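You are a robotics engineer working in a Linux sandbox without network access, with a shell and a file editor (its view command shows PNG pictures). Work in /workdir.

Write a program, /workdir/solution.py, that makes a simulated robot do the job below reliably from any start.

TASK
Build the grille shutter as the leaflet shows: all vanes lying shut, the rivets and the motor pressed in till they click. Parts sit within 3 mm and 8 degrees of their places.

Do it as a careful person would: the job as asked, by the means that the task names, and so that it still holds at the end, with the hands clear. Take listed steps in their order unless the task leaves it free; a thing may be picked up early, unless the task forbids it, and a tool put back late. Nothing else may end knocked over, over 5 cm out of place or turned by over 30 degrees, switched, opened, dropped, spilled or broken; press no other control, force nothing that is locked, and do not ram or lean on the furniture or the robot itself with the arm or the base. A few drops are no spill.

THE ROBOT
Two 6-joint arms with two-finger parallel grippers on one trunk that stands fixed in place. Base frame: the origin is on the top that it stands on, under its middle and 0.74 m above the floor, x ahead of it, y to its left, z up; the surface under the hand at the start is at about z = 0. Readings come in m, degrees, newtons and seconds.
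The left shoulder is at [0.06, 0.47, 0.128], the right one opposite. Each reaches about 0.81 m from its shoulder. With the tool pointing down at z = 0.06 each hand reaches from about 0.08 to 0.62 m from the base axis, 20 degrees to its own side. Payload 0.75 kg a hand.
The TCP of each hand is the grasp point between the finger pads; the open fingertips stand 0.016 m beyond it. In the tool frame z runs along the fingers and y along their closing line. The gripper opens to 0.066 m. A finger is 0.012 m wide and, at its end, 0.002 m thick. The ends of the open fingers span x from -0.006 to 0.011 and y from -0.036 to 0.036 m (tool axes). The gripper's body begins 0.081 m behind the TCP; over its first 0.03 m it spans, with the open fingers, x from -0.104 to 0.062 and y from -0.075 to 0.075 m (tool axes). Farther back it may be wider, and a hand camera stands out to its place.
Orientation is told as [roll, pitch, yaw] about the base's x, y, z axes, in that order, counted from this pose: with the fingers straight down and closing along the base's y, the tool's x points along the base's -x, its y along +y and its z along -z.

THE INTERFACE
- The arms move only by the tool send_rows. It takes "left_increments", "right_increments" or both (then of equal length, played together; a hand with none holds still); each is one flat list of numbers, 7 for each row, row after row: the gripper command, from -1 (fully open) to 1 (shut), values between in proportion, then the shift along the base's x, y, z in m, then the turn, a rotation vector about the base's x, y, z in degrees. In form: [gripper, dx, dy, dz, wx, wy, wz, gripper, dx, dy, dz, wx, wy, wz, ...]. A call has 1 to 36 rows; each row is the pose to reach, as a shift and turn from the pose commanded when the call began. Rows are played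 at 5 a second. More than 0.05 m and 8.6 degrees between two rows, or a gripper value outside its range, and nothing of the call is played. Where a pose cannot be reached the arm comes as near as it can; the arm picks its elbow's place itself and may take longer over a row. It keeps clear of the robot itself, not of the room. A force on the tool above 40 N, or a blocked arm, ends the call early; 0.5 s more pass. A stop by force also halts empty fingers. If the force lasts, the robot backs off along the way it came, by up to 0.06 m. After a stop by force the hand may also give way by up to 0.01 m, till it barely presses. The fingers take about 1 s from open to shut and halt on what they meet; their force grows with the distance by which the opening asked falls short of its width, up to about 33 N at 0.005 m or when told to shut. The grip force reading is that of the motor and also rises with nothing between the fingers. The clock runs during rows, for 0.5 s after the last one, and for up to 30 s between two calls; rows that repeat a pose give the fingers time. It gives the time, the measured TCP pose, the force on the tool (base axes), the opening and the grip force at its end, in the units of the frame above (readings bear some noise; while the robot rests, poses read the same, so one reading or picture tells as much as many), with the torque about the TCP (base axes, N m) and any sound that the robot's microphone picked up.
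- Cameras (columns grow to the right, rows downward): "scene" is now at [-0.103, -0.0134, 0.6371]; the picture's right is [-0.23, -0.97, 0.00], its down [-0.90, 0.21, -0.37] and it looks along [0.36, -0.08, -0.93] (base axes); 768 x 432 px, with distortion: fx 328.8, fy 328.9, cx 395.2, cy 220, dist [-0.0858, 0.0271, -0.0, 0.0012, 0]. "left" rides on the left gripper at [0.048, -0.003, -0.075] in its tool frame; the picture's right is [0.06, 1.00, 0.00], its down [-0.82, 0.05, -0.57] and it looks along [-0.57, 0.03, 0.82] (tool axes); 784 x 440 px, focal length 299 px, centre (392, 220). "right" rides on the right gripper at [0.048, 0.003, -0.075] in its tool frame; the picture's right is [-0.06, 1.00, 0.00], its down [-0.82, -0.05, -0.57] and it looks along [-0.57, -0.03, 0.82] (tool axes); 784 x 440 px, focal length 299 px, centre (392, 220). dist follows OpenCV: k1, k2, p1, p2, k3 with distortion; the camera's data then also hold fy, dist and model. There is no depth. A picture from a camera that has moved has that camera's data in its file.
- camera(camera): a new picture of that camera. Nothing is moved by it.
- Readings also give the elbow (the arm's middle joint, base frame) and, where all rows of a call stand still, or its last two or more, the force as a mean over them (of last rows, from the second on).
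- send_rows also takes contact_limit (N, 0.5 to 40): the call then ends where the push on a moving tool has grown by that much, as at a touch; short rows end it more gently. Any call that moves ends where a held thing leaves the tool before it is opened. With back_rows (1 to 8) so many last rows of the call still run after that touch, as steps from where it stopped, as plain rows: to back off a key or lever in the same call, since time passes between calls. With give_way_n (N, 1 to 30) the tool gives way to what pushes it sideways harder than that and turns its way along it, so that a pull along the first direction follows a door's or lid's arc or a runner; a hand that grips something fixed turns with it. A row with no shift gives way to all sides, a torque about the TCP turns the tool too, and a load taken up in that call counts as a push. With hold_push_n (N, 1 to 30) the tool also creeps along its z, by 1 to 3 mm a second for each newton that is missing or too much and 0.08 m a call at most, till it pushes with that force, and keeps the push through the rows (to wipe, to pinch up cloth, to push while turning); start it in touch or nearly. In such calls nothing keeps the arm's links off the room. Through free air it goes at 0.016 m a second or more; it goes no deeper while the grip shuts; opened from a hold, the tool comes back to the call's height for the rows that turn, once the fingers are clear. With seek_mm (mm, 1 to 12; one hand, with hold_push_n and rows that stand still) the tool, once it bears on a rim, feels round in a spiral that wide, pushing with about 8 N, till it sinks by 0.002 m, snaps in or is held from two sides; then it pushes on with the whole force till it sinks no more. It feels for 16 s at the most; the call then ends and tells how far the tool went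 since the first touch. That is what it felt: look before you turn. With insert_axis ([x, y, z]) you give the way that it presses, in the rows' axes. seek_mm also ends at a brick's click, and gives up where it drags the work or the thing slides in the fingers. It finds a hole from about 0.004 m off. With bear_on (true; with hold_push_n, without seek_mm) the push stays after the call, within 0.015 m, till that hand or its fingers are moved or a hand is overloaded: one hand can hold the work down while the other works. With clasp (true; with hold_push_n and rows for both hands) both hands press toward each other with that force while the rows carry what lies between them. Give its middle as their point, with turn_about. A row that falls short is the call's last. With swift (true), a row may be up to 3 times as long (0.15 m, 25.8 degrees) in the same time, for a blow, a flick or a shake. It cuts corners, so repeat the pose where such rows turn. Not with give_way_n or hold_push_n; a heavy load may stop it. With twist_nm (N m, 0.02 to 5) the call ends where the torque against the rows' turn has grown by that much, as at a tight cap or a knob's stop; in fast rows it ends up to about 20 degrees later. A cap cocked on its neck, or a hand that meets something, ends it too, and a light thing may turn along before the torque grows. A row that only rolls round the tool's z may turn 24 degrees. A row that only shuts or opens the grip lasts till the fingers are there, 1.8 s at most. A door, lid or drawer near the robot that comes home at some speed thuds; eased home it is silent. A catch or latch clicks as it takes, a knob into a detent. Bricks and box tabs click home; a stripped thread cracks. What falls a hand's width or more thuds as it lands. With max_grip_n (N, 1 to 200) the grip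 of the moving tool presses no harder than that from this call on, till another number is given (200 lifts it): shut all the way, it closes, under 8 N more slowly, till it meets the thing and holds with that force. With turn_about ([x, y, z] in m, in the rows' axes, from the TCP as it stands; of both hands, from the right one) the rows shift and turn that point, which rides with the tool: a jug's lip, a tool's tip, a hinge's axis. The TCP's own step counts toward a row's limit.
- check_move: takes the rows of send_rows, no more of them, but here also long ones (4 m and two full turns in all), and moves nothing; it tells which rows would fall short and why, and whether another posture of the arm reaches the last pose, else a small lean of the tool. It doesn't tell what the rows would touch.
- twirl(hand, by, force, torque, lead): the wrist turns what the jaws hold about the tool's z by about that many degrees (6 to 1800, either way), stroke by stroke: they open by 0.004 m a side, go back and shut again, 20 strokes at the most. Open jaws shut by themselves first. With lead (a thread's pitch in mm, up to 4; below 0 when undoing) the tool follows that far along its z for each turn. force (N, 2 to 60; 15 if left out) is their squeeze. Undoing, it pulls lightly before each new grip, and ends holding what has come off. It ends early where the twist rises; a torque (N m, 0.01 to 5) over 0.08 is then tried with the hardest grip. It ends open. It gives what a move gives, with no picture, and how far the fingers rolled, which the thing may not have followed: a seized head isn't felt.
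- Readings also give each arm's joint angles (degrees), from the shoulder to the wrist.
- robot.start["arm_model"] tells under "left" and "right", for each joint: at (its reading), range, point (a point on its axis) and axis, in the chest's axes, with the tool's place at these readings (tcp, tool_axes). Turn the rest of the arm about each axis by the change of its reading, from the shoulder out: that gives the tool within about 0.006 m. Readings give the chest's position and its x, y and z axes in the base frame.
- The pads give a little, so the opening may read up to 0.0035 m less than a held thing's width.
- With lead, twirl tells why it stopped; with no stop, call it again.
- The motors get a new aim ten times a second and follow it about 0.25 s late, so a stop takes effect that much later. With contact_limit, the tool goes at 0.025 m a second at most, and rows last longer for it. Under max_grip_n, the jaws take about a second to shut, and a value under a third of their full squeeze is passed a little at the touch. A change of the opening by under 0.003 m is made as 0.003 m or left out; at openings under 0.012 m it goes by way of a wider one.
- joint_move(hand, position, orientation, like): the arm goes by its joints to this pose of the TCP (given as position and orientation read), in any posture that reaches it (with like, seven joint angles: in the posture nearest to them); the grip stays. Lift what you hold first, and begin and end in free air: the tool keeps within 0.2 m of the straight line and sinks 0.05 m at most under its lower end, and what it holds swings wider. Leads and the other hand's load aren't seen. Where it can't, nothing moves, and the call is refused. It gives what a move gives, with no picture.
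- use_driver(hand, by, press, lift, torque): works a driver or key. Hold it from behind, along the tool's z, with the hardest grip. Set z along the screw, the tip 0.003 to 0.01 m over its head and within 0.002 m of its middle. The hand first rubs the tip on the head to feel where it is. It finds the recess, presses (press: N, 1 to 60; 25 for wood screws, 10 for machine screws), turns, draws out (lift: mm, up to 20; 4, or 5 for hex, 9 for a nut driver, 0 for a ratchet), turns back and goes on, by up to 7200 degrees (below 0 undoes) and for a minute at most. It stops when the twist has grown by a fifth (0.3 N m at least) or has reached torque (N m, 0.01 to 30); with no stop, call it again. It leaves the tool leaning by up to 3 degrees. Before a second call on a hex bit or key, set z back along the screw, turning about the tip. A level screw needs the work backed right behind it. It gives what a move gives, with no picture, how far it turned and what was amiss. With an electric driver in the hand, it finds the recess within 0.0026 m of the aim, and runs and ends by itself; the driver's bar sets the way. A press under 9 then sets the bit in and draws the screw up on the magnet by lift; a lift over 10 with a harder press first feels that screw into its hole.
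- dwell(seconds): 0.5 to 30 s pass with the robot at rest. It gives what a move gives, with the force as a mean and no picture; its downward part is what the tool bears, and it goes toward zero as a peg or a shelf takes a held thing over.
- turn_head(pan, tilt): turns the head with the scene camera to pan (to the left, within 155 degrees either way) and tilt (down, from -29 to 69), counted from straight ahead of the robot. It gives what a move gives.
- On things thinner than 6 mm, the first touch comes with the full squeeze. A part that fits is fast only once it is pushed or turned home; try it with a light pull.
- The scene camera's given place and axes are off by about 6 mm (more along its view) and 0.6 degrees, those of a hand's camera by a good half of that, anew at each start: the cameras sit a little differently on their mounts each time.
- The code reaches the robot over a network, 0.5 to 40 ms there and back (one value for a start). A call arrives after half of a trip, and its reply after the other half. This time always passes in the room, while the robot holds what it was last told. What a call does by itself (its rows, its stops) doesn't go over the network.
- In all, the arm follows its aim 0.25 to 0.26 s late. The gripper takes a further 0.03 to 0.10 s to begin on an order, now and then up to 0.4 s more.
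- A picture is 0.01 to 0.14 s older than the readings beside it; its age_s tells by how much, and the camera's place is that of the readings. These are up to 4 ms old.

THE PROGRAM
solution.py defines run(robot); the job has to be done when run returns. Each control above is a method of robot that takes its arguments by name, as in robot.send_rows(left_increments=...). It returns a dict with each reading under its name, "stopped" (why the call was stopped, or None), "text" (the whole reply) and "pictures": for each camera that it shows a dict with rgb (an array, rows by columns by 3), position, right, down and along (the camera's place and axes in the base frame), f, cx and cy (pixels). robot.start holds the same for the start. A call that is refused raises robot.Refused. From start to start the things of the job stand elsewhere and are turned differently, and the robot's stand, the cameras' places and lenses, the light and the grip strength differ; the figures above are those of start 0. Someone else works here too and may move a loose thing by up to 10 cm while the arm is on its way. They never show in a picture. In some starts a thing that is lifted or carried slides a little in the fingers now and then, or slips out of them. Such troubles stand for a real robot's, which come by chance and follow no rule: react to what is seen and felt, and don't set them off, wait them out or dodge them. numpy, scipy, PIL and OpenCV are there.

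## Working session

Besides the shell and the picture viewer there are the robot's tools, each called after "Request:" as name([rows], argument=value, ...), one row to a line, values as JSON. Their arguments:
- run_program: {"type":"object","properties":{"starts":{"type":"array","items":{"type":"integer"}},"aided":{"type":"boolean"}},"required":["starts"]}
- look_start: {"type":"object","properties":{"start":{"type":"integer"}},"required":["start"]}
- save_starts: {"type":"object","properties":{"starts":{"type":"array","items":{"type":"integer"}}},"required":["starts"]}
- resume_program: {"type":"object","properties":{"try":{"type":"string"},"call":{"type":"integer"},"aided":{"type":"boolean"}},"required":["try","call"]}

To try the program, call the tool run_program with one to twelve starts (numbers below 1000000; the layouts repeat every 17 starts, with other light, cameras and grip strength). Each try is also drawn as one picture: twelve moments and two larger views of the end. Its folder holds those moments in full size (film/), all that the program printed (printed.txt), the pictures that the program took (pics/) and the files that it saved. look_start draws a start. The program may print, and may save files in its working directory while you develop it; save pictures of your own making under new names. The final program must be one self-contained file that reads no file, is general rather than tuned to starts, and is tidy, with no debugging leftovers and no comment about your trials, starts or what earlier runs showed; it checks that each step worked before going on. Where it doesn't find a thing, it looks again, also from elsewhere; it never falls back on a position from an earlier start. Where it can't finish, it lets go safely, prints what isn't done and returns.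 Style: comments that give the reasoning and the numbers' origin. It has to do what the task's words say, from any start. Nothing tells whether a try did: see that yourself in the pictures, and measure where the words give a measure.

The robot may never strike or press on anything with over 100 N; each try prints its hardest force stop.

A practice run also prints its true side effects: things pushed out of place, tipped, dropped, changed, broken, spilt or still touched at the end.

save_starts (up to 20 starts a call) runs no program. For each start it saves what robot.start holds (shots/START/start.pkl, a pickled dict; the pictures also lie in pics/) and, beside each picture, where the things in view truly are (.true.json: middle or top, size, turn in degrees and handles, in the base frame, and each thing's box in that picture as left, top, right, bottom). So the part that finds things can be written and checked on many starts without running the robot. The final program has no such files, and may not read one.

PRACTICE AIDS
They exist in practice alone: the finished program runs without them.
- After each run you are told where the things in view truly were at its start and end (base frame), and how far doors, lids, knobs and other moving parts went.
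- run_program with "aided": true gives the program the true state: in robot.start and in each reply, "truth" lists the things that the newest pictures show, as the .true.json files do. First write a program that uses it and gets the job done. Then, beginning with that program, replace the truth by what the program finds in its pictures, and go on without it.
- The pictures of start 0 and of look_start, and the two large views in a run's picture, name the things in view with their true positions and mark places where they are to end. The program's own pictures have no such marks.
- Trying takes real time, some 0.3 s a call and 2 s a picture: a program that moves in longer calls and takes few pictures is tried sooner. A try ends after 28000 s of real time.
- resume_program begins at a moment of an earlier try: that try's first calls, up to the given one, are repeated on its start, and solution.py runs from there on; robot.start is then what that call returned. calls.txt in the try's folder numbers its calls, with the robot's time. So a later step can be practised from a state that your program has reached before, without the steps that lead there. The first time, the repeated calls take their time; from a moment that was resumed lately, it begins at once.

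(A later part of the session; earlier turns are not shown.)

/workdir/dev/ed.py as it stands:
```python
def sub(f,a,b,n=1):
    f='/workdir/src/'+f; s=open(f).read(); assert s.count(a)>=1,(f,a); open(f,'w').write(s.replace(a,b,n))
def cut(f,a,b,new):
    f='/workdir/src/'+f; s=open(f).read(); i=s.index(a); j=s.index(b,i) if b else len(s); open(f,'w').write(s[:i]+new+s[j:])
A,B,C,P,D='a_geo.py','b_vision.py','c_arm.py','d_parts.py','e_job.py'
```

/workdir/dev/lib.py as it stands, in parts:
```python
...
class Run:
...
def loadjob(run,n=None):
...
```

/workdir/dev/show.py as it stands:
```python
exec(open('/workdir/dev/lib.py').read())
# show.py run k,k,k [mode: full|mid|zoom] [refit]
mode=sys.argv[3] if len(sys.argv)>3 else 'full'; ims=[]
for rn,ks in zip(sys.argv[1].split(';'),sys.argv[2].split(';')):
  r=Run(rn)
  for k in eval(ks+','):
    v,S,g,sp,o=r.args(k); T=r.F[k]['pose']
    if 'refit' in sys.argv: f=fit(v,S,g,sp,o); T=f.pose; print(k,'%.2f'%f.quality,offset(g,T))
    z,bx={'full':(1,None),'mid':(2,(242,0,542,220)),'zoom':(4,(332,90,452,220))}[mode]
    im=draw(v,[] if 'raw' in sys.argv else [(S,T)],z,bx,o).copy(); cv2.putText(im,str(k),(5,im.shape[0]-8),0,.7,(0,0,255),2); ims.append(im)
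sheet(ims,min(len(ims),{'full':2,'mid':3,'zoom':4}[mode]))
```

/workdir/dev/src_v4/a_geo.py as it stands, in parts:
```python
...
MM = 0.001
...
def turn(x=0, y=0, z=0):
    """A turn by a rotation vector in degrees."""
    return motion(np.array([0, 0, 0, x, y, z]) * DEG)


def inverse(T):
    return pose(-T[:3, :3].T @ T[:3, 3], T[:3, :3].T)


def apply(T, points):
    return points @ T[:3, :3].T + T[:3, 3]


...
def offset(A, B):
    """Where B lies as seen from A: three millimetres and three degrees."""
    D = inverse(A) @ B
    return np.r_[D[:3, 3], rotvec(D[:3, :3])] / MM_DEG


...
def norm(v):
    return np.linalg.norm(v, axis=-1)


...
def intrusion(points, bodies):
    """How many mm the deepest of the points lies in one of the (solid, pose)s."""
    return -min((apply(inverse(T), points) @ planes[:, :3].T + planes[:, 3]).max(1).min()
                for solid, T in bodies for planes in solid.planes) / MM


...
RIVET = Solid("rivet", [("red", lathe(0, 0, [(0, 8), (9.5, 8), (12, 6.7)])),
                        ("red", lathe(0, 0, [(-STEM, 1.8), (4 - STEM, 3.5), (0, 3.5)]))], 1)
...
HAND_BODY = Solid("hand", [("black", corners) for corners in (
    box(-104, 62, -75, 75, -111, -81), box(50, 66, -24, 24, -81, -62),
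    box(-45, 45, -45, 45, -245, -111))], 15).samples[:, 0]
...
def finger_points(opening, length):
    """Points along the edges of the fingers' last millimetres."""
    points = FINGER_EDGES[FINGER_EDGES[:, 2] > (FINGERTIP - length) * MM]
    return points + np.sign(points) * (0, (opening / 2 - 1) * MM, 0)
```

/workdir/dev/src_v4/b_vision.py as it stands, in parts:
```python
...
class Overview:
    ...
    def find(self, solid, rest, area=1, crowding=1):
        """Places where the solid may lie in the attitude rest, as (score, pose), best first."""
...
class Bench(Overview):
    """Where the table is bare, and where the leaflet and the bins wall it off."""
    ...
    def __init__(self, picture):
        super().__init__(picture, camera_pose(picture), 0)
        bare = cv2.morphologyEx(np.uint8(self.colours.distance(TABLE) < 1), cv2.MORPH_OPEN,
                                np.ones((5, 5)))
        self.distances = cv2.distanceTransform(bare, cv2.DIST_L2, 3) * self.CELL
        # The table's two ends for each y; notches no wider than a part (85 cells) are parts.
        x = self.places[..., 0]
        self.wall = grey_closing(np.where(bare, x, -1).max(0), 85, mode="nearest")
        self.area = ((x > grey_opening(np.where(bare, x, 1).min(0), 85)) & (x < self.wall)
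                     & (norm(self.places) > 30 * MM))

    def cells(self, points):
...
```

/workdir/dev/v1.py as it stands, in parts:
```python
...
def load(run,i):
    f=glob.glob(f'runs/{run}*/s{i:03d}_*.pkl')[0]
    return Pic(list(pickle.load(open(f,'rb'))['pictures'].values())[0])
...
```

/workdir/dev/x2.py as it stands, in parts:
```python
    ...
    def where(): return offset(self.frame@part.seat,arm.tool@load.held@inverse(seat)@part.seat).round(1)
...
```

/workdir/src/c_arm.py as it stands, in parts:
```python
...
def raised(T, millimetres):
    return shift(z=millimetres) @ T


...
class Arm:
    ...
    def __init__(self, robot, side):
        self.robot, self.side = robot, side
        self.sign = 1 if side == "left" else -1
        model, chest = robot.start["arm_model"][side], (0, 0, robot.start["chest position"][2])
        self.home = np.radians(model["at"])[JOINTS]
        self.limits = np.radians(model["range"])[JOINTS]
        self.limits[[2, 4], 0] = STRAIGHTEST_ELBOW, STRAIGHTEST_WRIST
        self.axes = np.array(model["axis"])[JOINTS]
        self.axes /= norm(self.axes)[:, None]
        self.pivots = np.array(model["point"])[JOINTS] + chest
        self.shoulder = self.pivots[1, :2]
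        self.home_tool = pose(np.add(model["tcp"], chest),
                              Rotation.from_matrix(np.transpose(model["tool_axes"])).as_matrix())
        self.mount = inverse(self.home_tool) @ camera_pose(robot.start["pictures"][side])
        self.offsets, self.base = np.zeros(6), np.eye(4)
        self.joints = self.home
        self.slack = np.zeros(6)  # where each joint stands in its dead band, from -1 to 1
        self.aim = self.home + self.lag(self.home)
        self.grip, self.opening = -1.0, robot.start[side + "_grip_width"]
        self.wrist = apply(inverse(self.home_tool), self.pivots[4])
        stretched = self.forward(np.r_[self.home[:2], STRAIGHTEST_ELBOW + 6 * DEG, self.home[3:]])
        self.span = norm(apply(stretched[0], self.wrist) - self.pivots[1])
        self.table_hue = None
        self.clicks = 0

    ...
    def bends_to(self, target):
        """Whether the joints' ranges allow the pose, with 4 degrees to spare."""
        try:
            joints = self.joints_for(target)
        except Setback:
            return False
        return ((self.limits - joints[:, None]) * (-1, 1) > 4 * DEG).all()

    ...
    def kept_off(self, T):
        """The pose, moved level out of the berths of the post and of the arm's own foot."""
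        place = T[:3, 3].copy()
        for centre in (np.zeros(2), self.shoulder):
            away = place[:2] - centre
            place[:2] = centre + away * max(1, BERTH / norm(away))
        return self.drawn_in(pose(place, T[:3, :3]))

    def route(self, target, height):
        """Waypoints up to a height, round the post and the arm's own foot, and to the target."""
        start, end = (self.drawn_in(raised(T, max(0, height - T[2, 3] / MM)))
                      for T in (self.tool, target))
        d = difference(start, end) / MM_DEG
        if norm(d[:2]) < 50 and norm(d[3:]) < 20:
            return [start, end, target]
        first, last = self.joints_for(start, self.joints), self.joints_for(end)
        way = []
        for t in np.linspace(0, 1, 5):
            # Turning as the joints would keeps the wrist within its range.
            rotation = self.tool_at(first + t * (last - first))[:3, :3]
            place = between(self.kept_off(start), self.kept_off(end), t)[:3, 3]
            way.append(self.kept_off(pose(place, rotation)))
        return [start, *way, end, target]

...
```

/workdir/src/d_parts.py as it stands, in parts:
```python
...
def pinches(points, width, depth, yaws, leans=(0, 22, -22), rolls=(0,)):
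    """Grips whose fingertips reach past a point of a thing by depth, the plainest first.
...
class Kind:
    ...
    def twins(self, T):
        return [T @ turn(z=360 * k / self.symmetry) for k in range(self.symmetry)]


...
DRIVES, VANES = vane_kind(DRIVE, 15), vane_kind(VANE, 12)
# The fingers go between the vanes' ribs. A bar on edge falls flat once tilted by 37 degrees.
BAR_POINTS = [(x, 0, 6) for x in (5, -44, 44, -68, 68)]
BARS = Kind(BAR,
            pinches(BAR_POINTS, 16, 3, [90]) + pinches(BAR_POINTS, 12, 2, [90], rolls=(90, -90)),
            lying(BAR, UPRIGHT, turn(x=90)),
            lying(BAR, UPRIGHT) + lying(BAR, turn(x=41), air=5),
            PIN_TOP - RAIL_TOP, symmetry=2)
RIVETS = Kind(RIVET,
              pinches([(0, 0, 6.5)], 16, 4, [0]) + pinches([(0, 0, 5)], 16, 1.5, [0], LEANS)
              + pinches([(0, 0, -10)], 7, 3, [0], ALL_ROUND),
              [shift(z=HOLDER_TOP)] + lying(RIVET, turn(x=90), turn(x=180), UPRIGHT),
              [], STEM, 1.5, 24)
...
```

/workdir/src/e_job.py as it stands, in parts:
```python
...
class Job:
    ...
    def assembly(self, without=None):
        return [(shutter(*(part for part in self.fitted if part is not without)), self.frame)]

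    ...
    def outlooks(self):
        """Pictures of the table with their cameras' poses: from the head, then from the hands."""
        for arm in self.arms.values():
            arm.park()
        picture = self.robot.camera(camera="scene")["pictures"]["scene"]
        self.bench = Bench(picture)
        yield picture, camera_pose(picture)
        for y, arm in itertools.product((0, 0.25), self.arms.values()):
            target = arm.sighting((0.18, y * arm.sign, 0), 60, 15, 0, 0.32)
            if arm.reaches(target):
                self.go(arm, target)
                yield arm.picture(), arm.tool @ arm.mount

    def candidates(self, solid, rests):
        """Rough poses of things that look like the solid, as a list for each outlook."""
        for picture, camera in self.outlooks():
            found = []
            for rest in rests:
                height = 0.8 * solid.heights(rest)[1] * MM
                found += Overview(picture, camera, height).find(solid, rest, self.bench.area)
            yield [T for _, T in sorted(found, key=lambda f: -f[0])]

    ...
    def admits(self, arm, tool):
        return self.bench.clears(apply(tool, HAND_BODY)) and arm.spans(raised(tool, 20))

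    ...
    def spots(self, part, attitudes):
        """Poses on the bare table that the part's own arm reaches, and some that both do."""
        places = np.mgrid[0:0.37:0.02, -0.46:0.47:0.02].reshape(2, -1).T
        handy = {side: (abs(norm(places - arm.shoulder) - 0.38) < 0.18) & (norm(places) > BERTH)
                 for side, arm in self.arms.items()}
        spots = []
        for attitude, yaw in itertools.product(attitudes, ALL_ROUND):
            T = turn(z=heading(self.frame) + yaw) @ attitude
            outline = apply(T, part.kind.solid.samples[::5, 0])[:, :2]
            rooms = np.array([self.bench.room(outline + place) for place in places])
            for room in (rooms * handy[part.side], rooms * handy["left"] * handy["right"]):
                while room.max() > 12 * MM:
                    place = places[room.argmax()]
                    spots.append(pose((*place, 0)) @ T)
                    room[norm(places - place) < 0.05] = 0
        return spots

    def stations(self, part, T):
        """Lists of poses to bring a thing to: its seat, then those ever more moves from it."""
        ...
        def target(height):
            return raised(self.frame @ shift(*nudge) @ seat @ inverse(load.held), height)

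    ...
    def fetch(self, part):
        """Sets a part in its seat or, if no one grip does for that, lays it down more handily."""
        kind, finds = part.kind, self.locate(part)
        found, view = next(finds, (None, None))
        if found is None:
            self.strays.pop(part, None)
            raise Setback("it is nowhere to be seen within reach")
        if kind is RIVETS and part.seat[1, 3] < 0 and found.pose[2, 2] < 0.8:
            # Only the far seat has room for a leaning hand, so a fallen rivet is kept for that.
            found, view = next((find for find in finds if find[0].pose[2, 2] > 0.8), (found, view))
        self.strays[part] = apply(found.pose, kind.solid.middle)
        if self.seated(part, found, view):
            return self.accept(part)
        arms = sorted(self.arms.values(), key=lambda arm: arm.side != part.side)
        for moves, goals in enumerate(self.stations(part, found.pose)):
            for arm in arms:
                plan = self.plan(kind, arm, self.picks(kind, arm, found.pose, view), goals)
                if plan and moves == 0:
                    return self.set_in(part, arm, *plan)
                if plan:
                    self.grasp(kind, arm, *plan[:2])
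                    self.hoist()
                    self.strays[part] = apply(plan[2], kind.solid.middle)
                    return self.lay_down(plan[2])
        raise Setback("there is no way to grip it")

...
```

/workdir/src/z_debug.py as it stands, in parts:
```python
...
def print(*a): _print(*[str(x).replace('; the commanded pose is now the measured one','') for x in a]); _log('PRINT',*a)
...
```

View /workdir/dev/a.png

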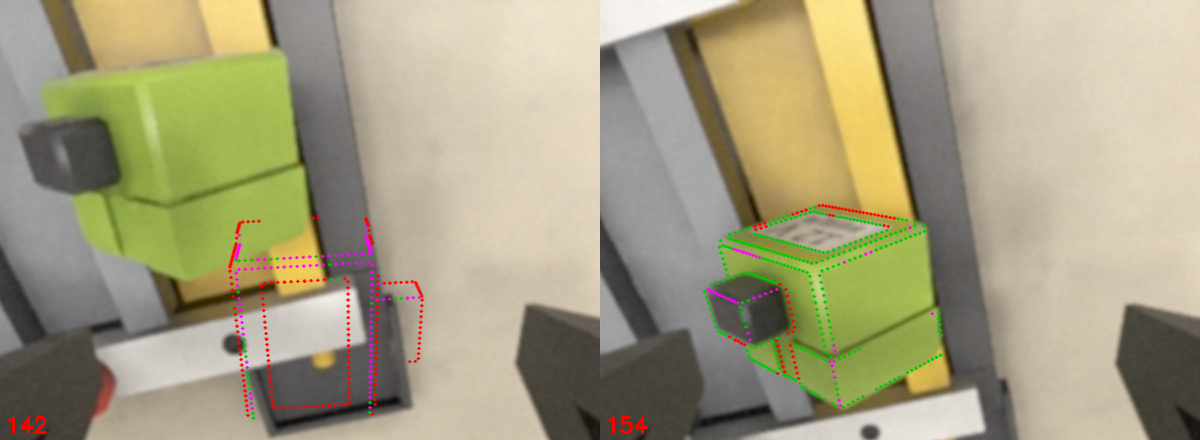

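```bash
cd /workdir; sed -n '/ADVANCE 394/,/ADVANCE 421/p' runs/027_start3/log.txt | grep -v "rest<" | sed -E 's/ +/ /g' | cut -c1-130 | grep -v SURVEY | tail -16; python - <<'E'
exec(open('/workdir/dev/lib.py').read())
for i in (0,2,5,6,10,13):
    st=pickle.load(open(f'shots/{i}/start.pkl','rb'))
    for t in json.load(open(f'/workdir/shots/{i}/pics/000_scene.true.json'))['things']:
        if t['name'] in('leaflet','parts bin'): print(i,t['name'],t['centre'],t['size'],t['yaw'])
for r in ('026_start0','026_start2','027_start13','025_start4','026_start10'):
    j=loadjob(r); b=j.bench; print(r,(b.wall[10:-10:20]*1e3).round().astype(int))
print((b.places[0,10:-10:20,1]*1e3).round().astype(int))
E
```

```text
c407 t524 r follow<move<grasp 3 [ 274. -468.9 21.5] [ -0. -0.3 137.8] F [0.9, 0.3, 3.1] w25.8 0.2 
c408 t525 r fingers<grasp<fetch 3 [ 274. -469. 20.9] [ -0.2 -0.1 137.9] F [0.5, 0.3, 6.3] w11.3 31.4 
c409 t528 r follow<move<lift 12 [ 275.3 -469.8 116. ] [ -0.4 0.7 137.4] F [-0.6, -1.0, -4.4] w11.3 30.5 
 LAY [ 280. -460. 10.] -45 up [0. 0.7 0.8]
c410 t531 r follow<move<travel 14 [ 285.1 -456. 110.8] [ 49.1 0.2 135.8] F [-0.1, -0.6, 1.9] w11.3 30.9 
 F96 pic412 measure_load<lay_down<fetch keeper bar q0.83 d [-0.26 0.43 0.05 -0.01 0.11 0.53] at [ 278.77 -459.04 96.7 ] -43.8
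c413 t533 r follow<move<lay_down 2 [ 284.5 -457.1 69.3] [ 48.9 -0.1 135.1] F [0.9, 0.9, 1.8] w11.3 31.0 
c414 t534 r follow<lower<lay_down 4 [ 286.5 -457.6 55.4] [ 48.9 -0.3 135.1] F [1.1, 1.7, 1.7] w11.3 31.1 
c415 t536 r follow<lower<lay_down 3 [ 285.9 -456.6 43.8] [ 49.3 -0. 135.1] F [0.8, -0.4, 2.5] w11.3 30.2 
c416 t537 r follow<lower<lay_down 3 [ 286.5 -456.7 32.3] [ 48.9 0.1 135.3] F [1.3, 0.9, 2.4] w11.3 31.1 
c417 t537 r follow<settle<lay_down 1 [ 287. -457.5 30.8] [ 48.7 0.2 135.2] F [1.3, 0.6, 2.1] w11.3 30.9 
c418 t538 r follow<lower<lay_down 2 [ 285.9 -457.5 24.4] [ 48.7 0.2 135. ] F [0.9, 0.9, 1.9] w11.3 30.9 
c419 t540 r fingers<release<lay_down 3 [ 285.3 -457.6 23. ] [ 49. 0.2 135. ] F [-1.0, -0.9, 1.3] w20.3 0.0 
c420 t541 r follow<move<release 4 [ 298.3 -444.4 38.1] [ 48.8 0.3 135.1] F [-0.3, -0.4, -2.9] w20.3 0.0 
c421 t542 r follow<move<lift 3 [ 297.6 -444.2 56.5] [ 48.6 0.8 134.9] F [-0.3, -0.6, -3.0] w65.8 0.0 
ADVANCE 421 the near keeper bar
0 leaflet [0.472, 0.051, 0.133] [0.42, 0.193, 0.265] -93.0
0 parts bin [0.49, 0.45, 0.063] [0.15, 0.235, 0.125] -93.0
2 leaflet [0.495, -0.14, 0.133] [0.42, 0.193, 0.265] -89.0
2 parts bin [0.49, 0.45, 0.063] [0.15, 0.235, 0.125] -93.0
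5 leaflet [0.472, -0.054, 0.133] [0.42, 0.193, 0.265] -93.0
6 leaflet [0.486, -0.071, 0.133] [0.42, 0.193, 0.265] -86.0
6 parts bin [0.49, -0.55, 0.063] [0.15, 0.235, 0.125] -87.0
10 leaflet [0.472, -0.123, 0.133] [0.42, 0.193, 0.265] -97.0
10 parts bin [0.49, 0.45, 0.063] [0.15, 0.235, 0.125] -93.0
10 parts bin [0.49, -0.55, 0.063] [0.15, 0.235, 0.125] -87.0
13 leaflet [0.467, -0.016, 0.133] [0.42, 0.193, 0.265] -86.0
13 parts bin [0.49, 0.45, 0.063] [0.15, 0.235, 0.125] -93.0
026_start0 [478 478 478 478 478 478 478 478 478 478 478 376 376 376 376 378 380 382 384 386 478 478 376 376 376]
026_start2 [478 478 478 468 418 418 418 418 478 400 400 400 400 400 400 478 478 478 478 478 478 478 378 374 374]
027_start13 [478 478 478 478 478 478 478 398 394 392 390 388 382 382 382 382 382 382 478 478 478 478 478 394 394]
025_start4 [406 406 406 406 478 478 386 372 372 372 372 374 378 382 386 388 392 478 478 478 478 478 478 478 478]
026_start10 [478 478 478 478 390 386 386 386 386 388 394 398 402 408 412 478 478 478 478 478 478 478 436 386 386]
[-500 -460 -420 -380 -340 -300 -260 -220 -180 -140 -100  -60  -20   20   60  100  140  180  220  260  300  340  380  420  460]
```

```bash
cd /workdir; python - <<'E'
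exec(open('/workdir/dev/lib.py').read())
r=Run('027_start10'); ST=pickle.load(open('runs/027_start10/fits.pkl','rb'))[3]; n=max(k for k in ST if k<647); j=loadjob('027_start10',n)
T=r.F[138]['pose']; print(offset(j.frame,T), (inverse(j.frame)@T)[:3,2])
for side,arm in j.arms.items():
  for gi,g in enumerate(RIVETS.grips):
    for tw in RIVETS.twins(T):
        tool=tw@g.tool
        if tool[2,2]<-.9 and abs(tool[2,1])<.14:
            f=apply(tool,np.vstack([finger_points(g.width+gap,45) for gap in (3,12)]))
            print(side,gi,g.width,tool[2,:3],j.admits(arm,tool),'%.1f %.1f'%(intrusion(f,[(RIVET,tw)]),intrusion(f,j.assembly())),arm.bends_to(tool))
E
python dev/show.py 027_start10 138 mid
```

```text
[-23.   -40.36  21.55  91.54   8.91   8.68] [ 0.19 -0.98 -0.03]
left 8 16 [ 0.41  0.   -0.91] False -1.5 5.3 True
left 9 16 [-0.41 -0.   -0.91] False -1.6 5.3 True
left 10 16 [ 0.03  0.   -1.  ] False -1.7 5.8 True
left 11 16 [-0.03 -0.   -1.  ] True -1.7 5.8 True
left 12 16 [-0.35  0.   -0.94] True -1.6 6.0 True
left 13 16 [ 0.35 -0.   -0.94] True -1.5 6.0 True
left 40 7 [ 0.41  0.   -0.91] False 0.0 5.7 True
left 41 7 [-0.41 -0.   -0.91] False -0.8 5.8 True
left 42 7 [ 0.03  0.   -1.  ] True -1.8 5.9 True
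left 43 7 [-0.03 -0.   -1.  ] True -1.8 5.9 True
left 44 7 [-0.35  0.   -0.94] True -1.8 5.9 True
left 45 7 [ 0.35 -0.   -0.94] True -1.8 5.8 True
right 8 16 [ 0.41  0.   -0.91] False -1.5 5.3 True
right 9 16 [-0.41 -0.   -0.91] False -1.6 5.3 True
right 10 16 [ 0.03  0.   -1.  ] False -1.7 5.8 True
right 11 16 [-0.03 -0.   -1.  ] True -1.7 5.8 True
right 12 16 [-0.35  0.   -0.94] True -1.6 6.0 True
right 13 16 [ 0.35 -0.   -0.94] True -1.5 6.0 True
right 40 7 [ 0.41  0.   -0.91] False 0.0 5.7 True
right 41 7 [-0.41 -0.   -0.91] False -0.8 5.8 True
right 42 7 [ 0.03  0.   -1.  ] True -1.8 5.9 True
right 43 7 [-0.03 -0.   -1.  ] True -1.8 5.9 True
right 44 7 [-0.35  0.   -0.94] True -1.8 5.9 True
right 45 7 [ 0.35 -0.   -0.94] True -1.8 5.8 True
```

View /workdir/dev/a.png

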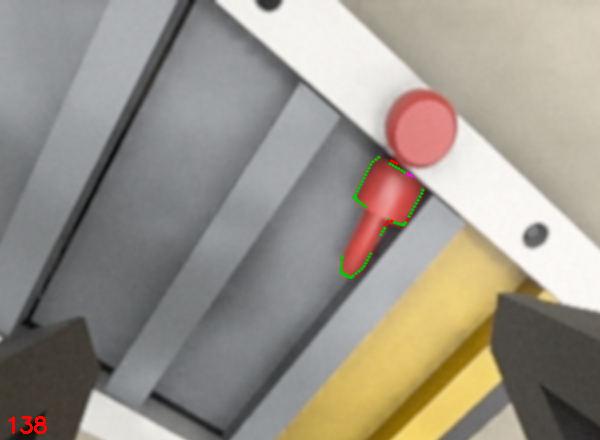

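```bash
cd /workdir; python - <<'E'
exec(open('dev/ed.py').read())
sub(B,"""        self.area = ((x > grey_opening(np.where(bare, x, 1).min(0), 85)) & (x < self.wall)
                     & (norm(self.places) > 30 * MM))
""","""        self.edge = grey_opening(np.where(bare, x, 1).min(0), 85)
        self.nearest_wall = self.wall[abs(self.places[0, :, 1]) < 0.3].min()

    def area(self, height):
        \"\"\"Where things may be sought on a map for this height, short of the leaflet's pictures.\"\"\"
        x = self.places[..., 0]
        wall = np.minimum(self.wall, self.nearest_wall + 0.07)
        return (x > self.edge) & (x < wall - height) & (norm(self.places) > 30 * MM)
""")
sub(D,"find(solid, rest, self.bench.area)","find(solid, rest, self.bench.area(height))")
sub(D,"""        self.bench = Bench(picture)
""","""        self.bench = Bench(picture)
        for arm in self.arms.values():
            arm.wall = self.bench.nearest_wall
""")
sub(C,"""        self.table_hue = None
""","""        self.wall, self.table_hue = np.inf, None
""")
sub(C,"""        \"\"\"The pose, moved level out of the berths of the post and of the arm's own foot.\"\"\"
        place = T[:3, 3].copy()
""","""        \"\"\"The pose, moved level till it is clear of the wall, the post and the arm's own foot.\"\"\"
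        place = T[:3, 3].copy()
        place[0] -= max(0, (apply(T, HAND_BODY) @ (1, 0, -Bench.WALL_SLOPE)).max() - self.wall)
""")
sub(C,'''"""Waypoints up to a height, round the post and the arm's own foot, and to the target."""''','''"""Waypoints up to a height, round what stands in the way, and to the target."""''')
sub(D,"""        places = np.mgrid[0:0.37:0.02, -0.46:0.47:0.02].reshape(2, -1).T
""","""        places = np.mgrid[0:0.35:0.02, -0.46:0.47:0.02].reshape(2, -1).T
        # In the two far corners the hand would meet the bins.
        places = places[(abs(places) < (self.bench.nearest_wall - 0.12, 0.25)).any(1)]
""")
sub(P,"pinches(BAR_POINTS, 12, 2, [90], rolls=(90, -90))","pinches(BAR_POINTS, 12, -3, [90], rolls=(90, -90))")
sub(P,"turn(x=41), air=5","turn(x=41), air=1")
sub(P,"""# The fingers go between the vanes' ribs. A bar on edge falls flat once tilted by 37 degrees.
""","""# The fingers go between the vanes' ribs. A bar on edge falls flat once tilted by 37 degrees;
# it is held by its upper third for that, or it would tip back over the lower finger.
""")
cut(D,"        arms = sorted(self.arms.values(), key=lambda arm: arm.side != part.side)\n        for moves","                if plan and moves == 0","""        arms = sorted(self.arms.values(), key=lambda arm: arm.side != part.side)
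        picks = {arm: self.picks(kind, arm, found.pose, view) for arm in arms}
        if not any(picks.values()):
            # It is wedged in. Gripped as if it lay on top, it comes out or at least shifts.
            picks = {arm: [(grip, raised(T, -12)) for grip, T in
                           self.picks(kind, arm, raised(found.pose, 12), view)] for arm in arms}
        for moves, goals in enumerate(self.stations(part, found.pose)):
            for arm in arms:
                plan = self.plan(kind, arm, picks[arm], goals)
""")
E
python dev/q9.py 027_start1 "[1,4,7]"; cat > dev/q11.py <<'E'
exec(open('/workdir/dev/lib.py').read())
import os
for d in sorted(glob.glob('/workdir/runs/02[567]*')):
    o=[]
    for f in sorted(glob.glob(d+'/pics/*_scene.png'))[1::3]:
        p=json.load(open(f[:-3]+'json')); p['rgb']=np.ascontiguousarray(cv2.imread(f)[...,::-1]); o.append(round(Bench(p).nearest_wall*1e3))
    print(d[14:],o)
E
python dev/q11.py
```

```text
027_start1 grey vane 1
   rest 1 1l[227](0,50) 1s | 1l[227](0,50) 1s | 1l[227](0,50) 1s
   rest 2 2l[13](2,2)1l[227](42,46) 4s | 1l[227](42,46) 1s | 2l[13](2,2)1l[227](42,46) 4s
027_start1 the near keeper bar
   rest 1 1r[132](0,49) 1s | 1r[132](0,49) 1s | 1r[132](0,49) 1s
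027_start1 the far rivet
   rest 1 2r[30](14,14)0r[1](30,58) 5s | 2r[30](15,14)0r[1](30,58) 4s | 2r[30](14,14)0r[1](30,58) 5s
   rest 2 2r[181](0,51)2r[30](15,14)0r[1](30,58) 8s | 2r[181](0,51)2r[30](15,14)0r[1](30,58) 7s | 2r[181](0,51)2r[30](15,14)0r[1](30,58) 7s
   rest 3 0r[1](0,0) 1s | 0r[1](0,0) 1s | 0r[1](0,0) 1s
025_start0 [370, 370, 370, 378, 376, 370, 376]
025_start11 [396, 396, 396, 396, 396]
025_start15 [390, 390, 392, 390, 390]
025_start4 [372, 370, 372, 372, 372]
025_start6 [388, 388, 388, 388, 388]
025_start8 [390, 390, 390, 390, 390]
026_start0 [372, 370, 378, 376]
026_start10 [386, 386, 386, 386, 386, 386]
026_start12 [370, 370, 370, 370]
026_start14 [388, 388, 390, 390, 388]
026_start2 [398, 398, 398, 398, 398]
026_start3 [376, 376, 376, 376, 376]
026_start7 [358, 358, 358, 358]
026_start9 [366, 366, 366, 366, 366]
027_start1 [392, 392, 392, 392, 392]
027_start10 [386, 392, 386, 386, 386, 386, 386, 386, 386, 386, 386]
027_start13 [382, 382, 382, 382, 382, 382]
027_start16 [386, 386, 388, 388, 388, 388, 388, 388]
027_start3 [378, 376, 378, 378]
027_start5 [378, 378, 378, 378, 378, 378, 378, 378]
```

```bash
cd /workdir; ls; ls src dev; wc -l src/*; cat dev/build.sh; cat dev/x3.py
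```

```text
dev
pics
runs
shots
solution.py
src
start0
dev:
a.png
b.png
base0.py
build.sh
c.png
c1.py
c2.py
cr.py
crop.py
ed.py
f1.py
fg.py
frame.pkl
frame2.pkl
g2.py
g_frame.py
g_parts.py
h1.py
j1.py
j2.py
j3.py
j4.py
j5.pkl
j5.py
j6.py
k1.py
k12.pkl
k15.pkl
k2.py
k3.py
k4.py
k5.py
k9.pkl
kin0.py
lag.py
lib.py
m0.png
m1.png
m2.png
m2.py
mont.py
o1.txt
o2.txt
q1.py
q10.py
q11.py
q2.py
q3.py
q4.py
q5.py
q6.py
q7.py
q8.py
q9.py
r1.py
resume.py
s1.py
sag.py
sag2.py
show.py
src_v1
src_v2
src_v3
src_v4
sum.sh
t1.py
t2.pkl
t2.py
tail.sh
v0.py
v1.py
x1.py
x2.py
x3.py

src:
a_geo.py
b_vision.py
c_arm.py
d_parts.py
e_job.py
z_debug.py
  277 src/a_geo.py
  318 src/b_vision.py
  336 src/c_arm.py
  114 src/d_parts.py
  677 src/e_job.py
   94 src/z_debug.py
 1816 total
cd /workdir; if [ "$1" = final ]; then cat src/[a-y]_*.py > solution.py; else cat src/[a-z]_*.py $1 > solution.py; fi; python -c "import ast;ast.parse(open('solution.py').read())"

# test hook: open the fingers in the middle of some carries
_DROP=[None]; _DONE=set(); _RNG=[]; _PD={'drive vane':.5,'vane':.5,'keeper bar':.5,'rivet':.35,'motor':.9}
_si=Job.set_in
def _si2(s,part,arm,*a):
    if not _RNG: _RNG.append(np.random.default_rng(int(abs(s.frame[0,3])*1e9)%100000+_SEED))
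    r=_RNG[0]
    if part not in _DONE:
        _DONE.add(part)
        if r.random()<_PD[part.kind.solid.name]: _DROP[0]=int(r.integers(5,28))
    try: return _si(s,part,arm,*a)
    finally: _DROP[0]=None
Job.set_in=_si2
_pl=Arm.play
def _play3(s,aims):
    if _DROP[0] is not None and s.grip==1 and not np.array_equal(aims[-1],s.aim):
        k=_DROP[0]
        if k<len(aims):
            _DROP[0]=None; _pl(s,aims[:k+1]); s.set_opening(s.opening*1e3+5); _pl(s,(aims[k+1:k+3] or aims[-1:])); s.fingers(0); raise Setback('TEST DROP at %s'%(s.tool[:3,3]*1e3).round())
        _DROP[0]-=len(aims)
    _pl(s,aims)
Arm.play=_play3
_SEED=1
```

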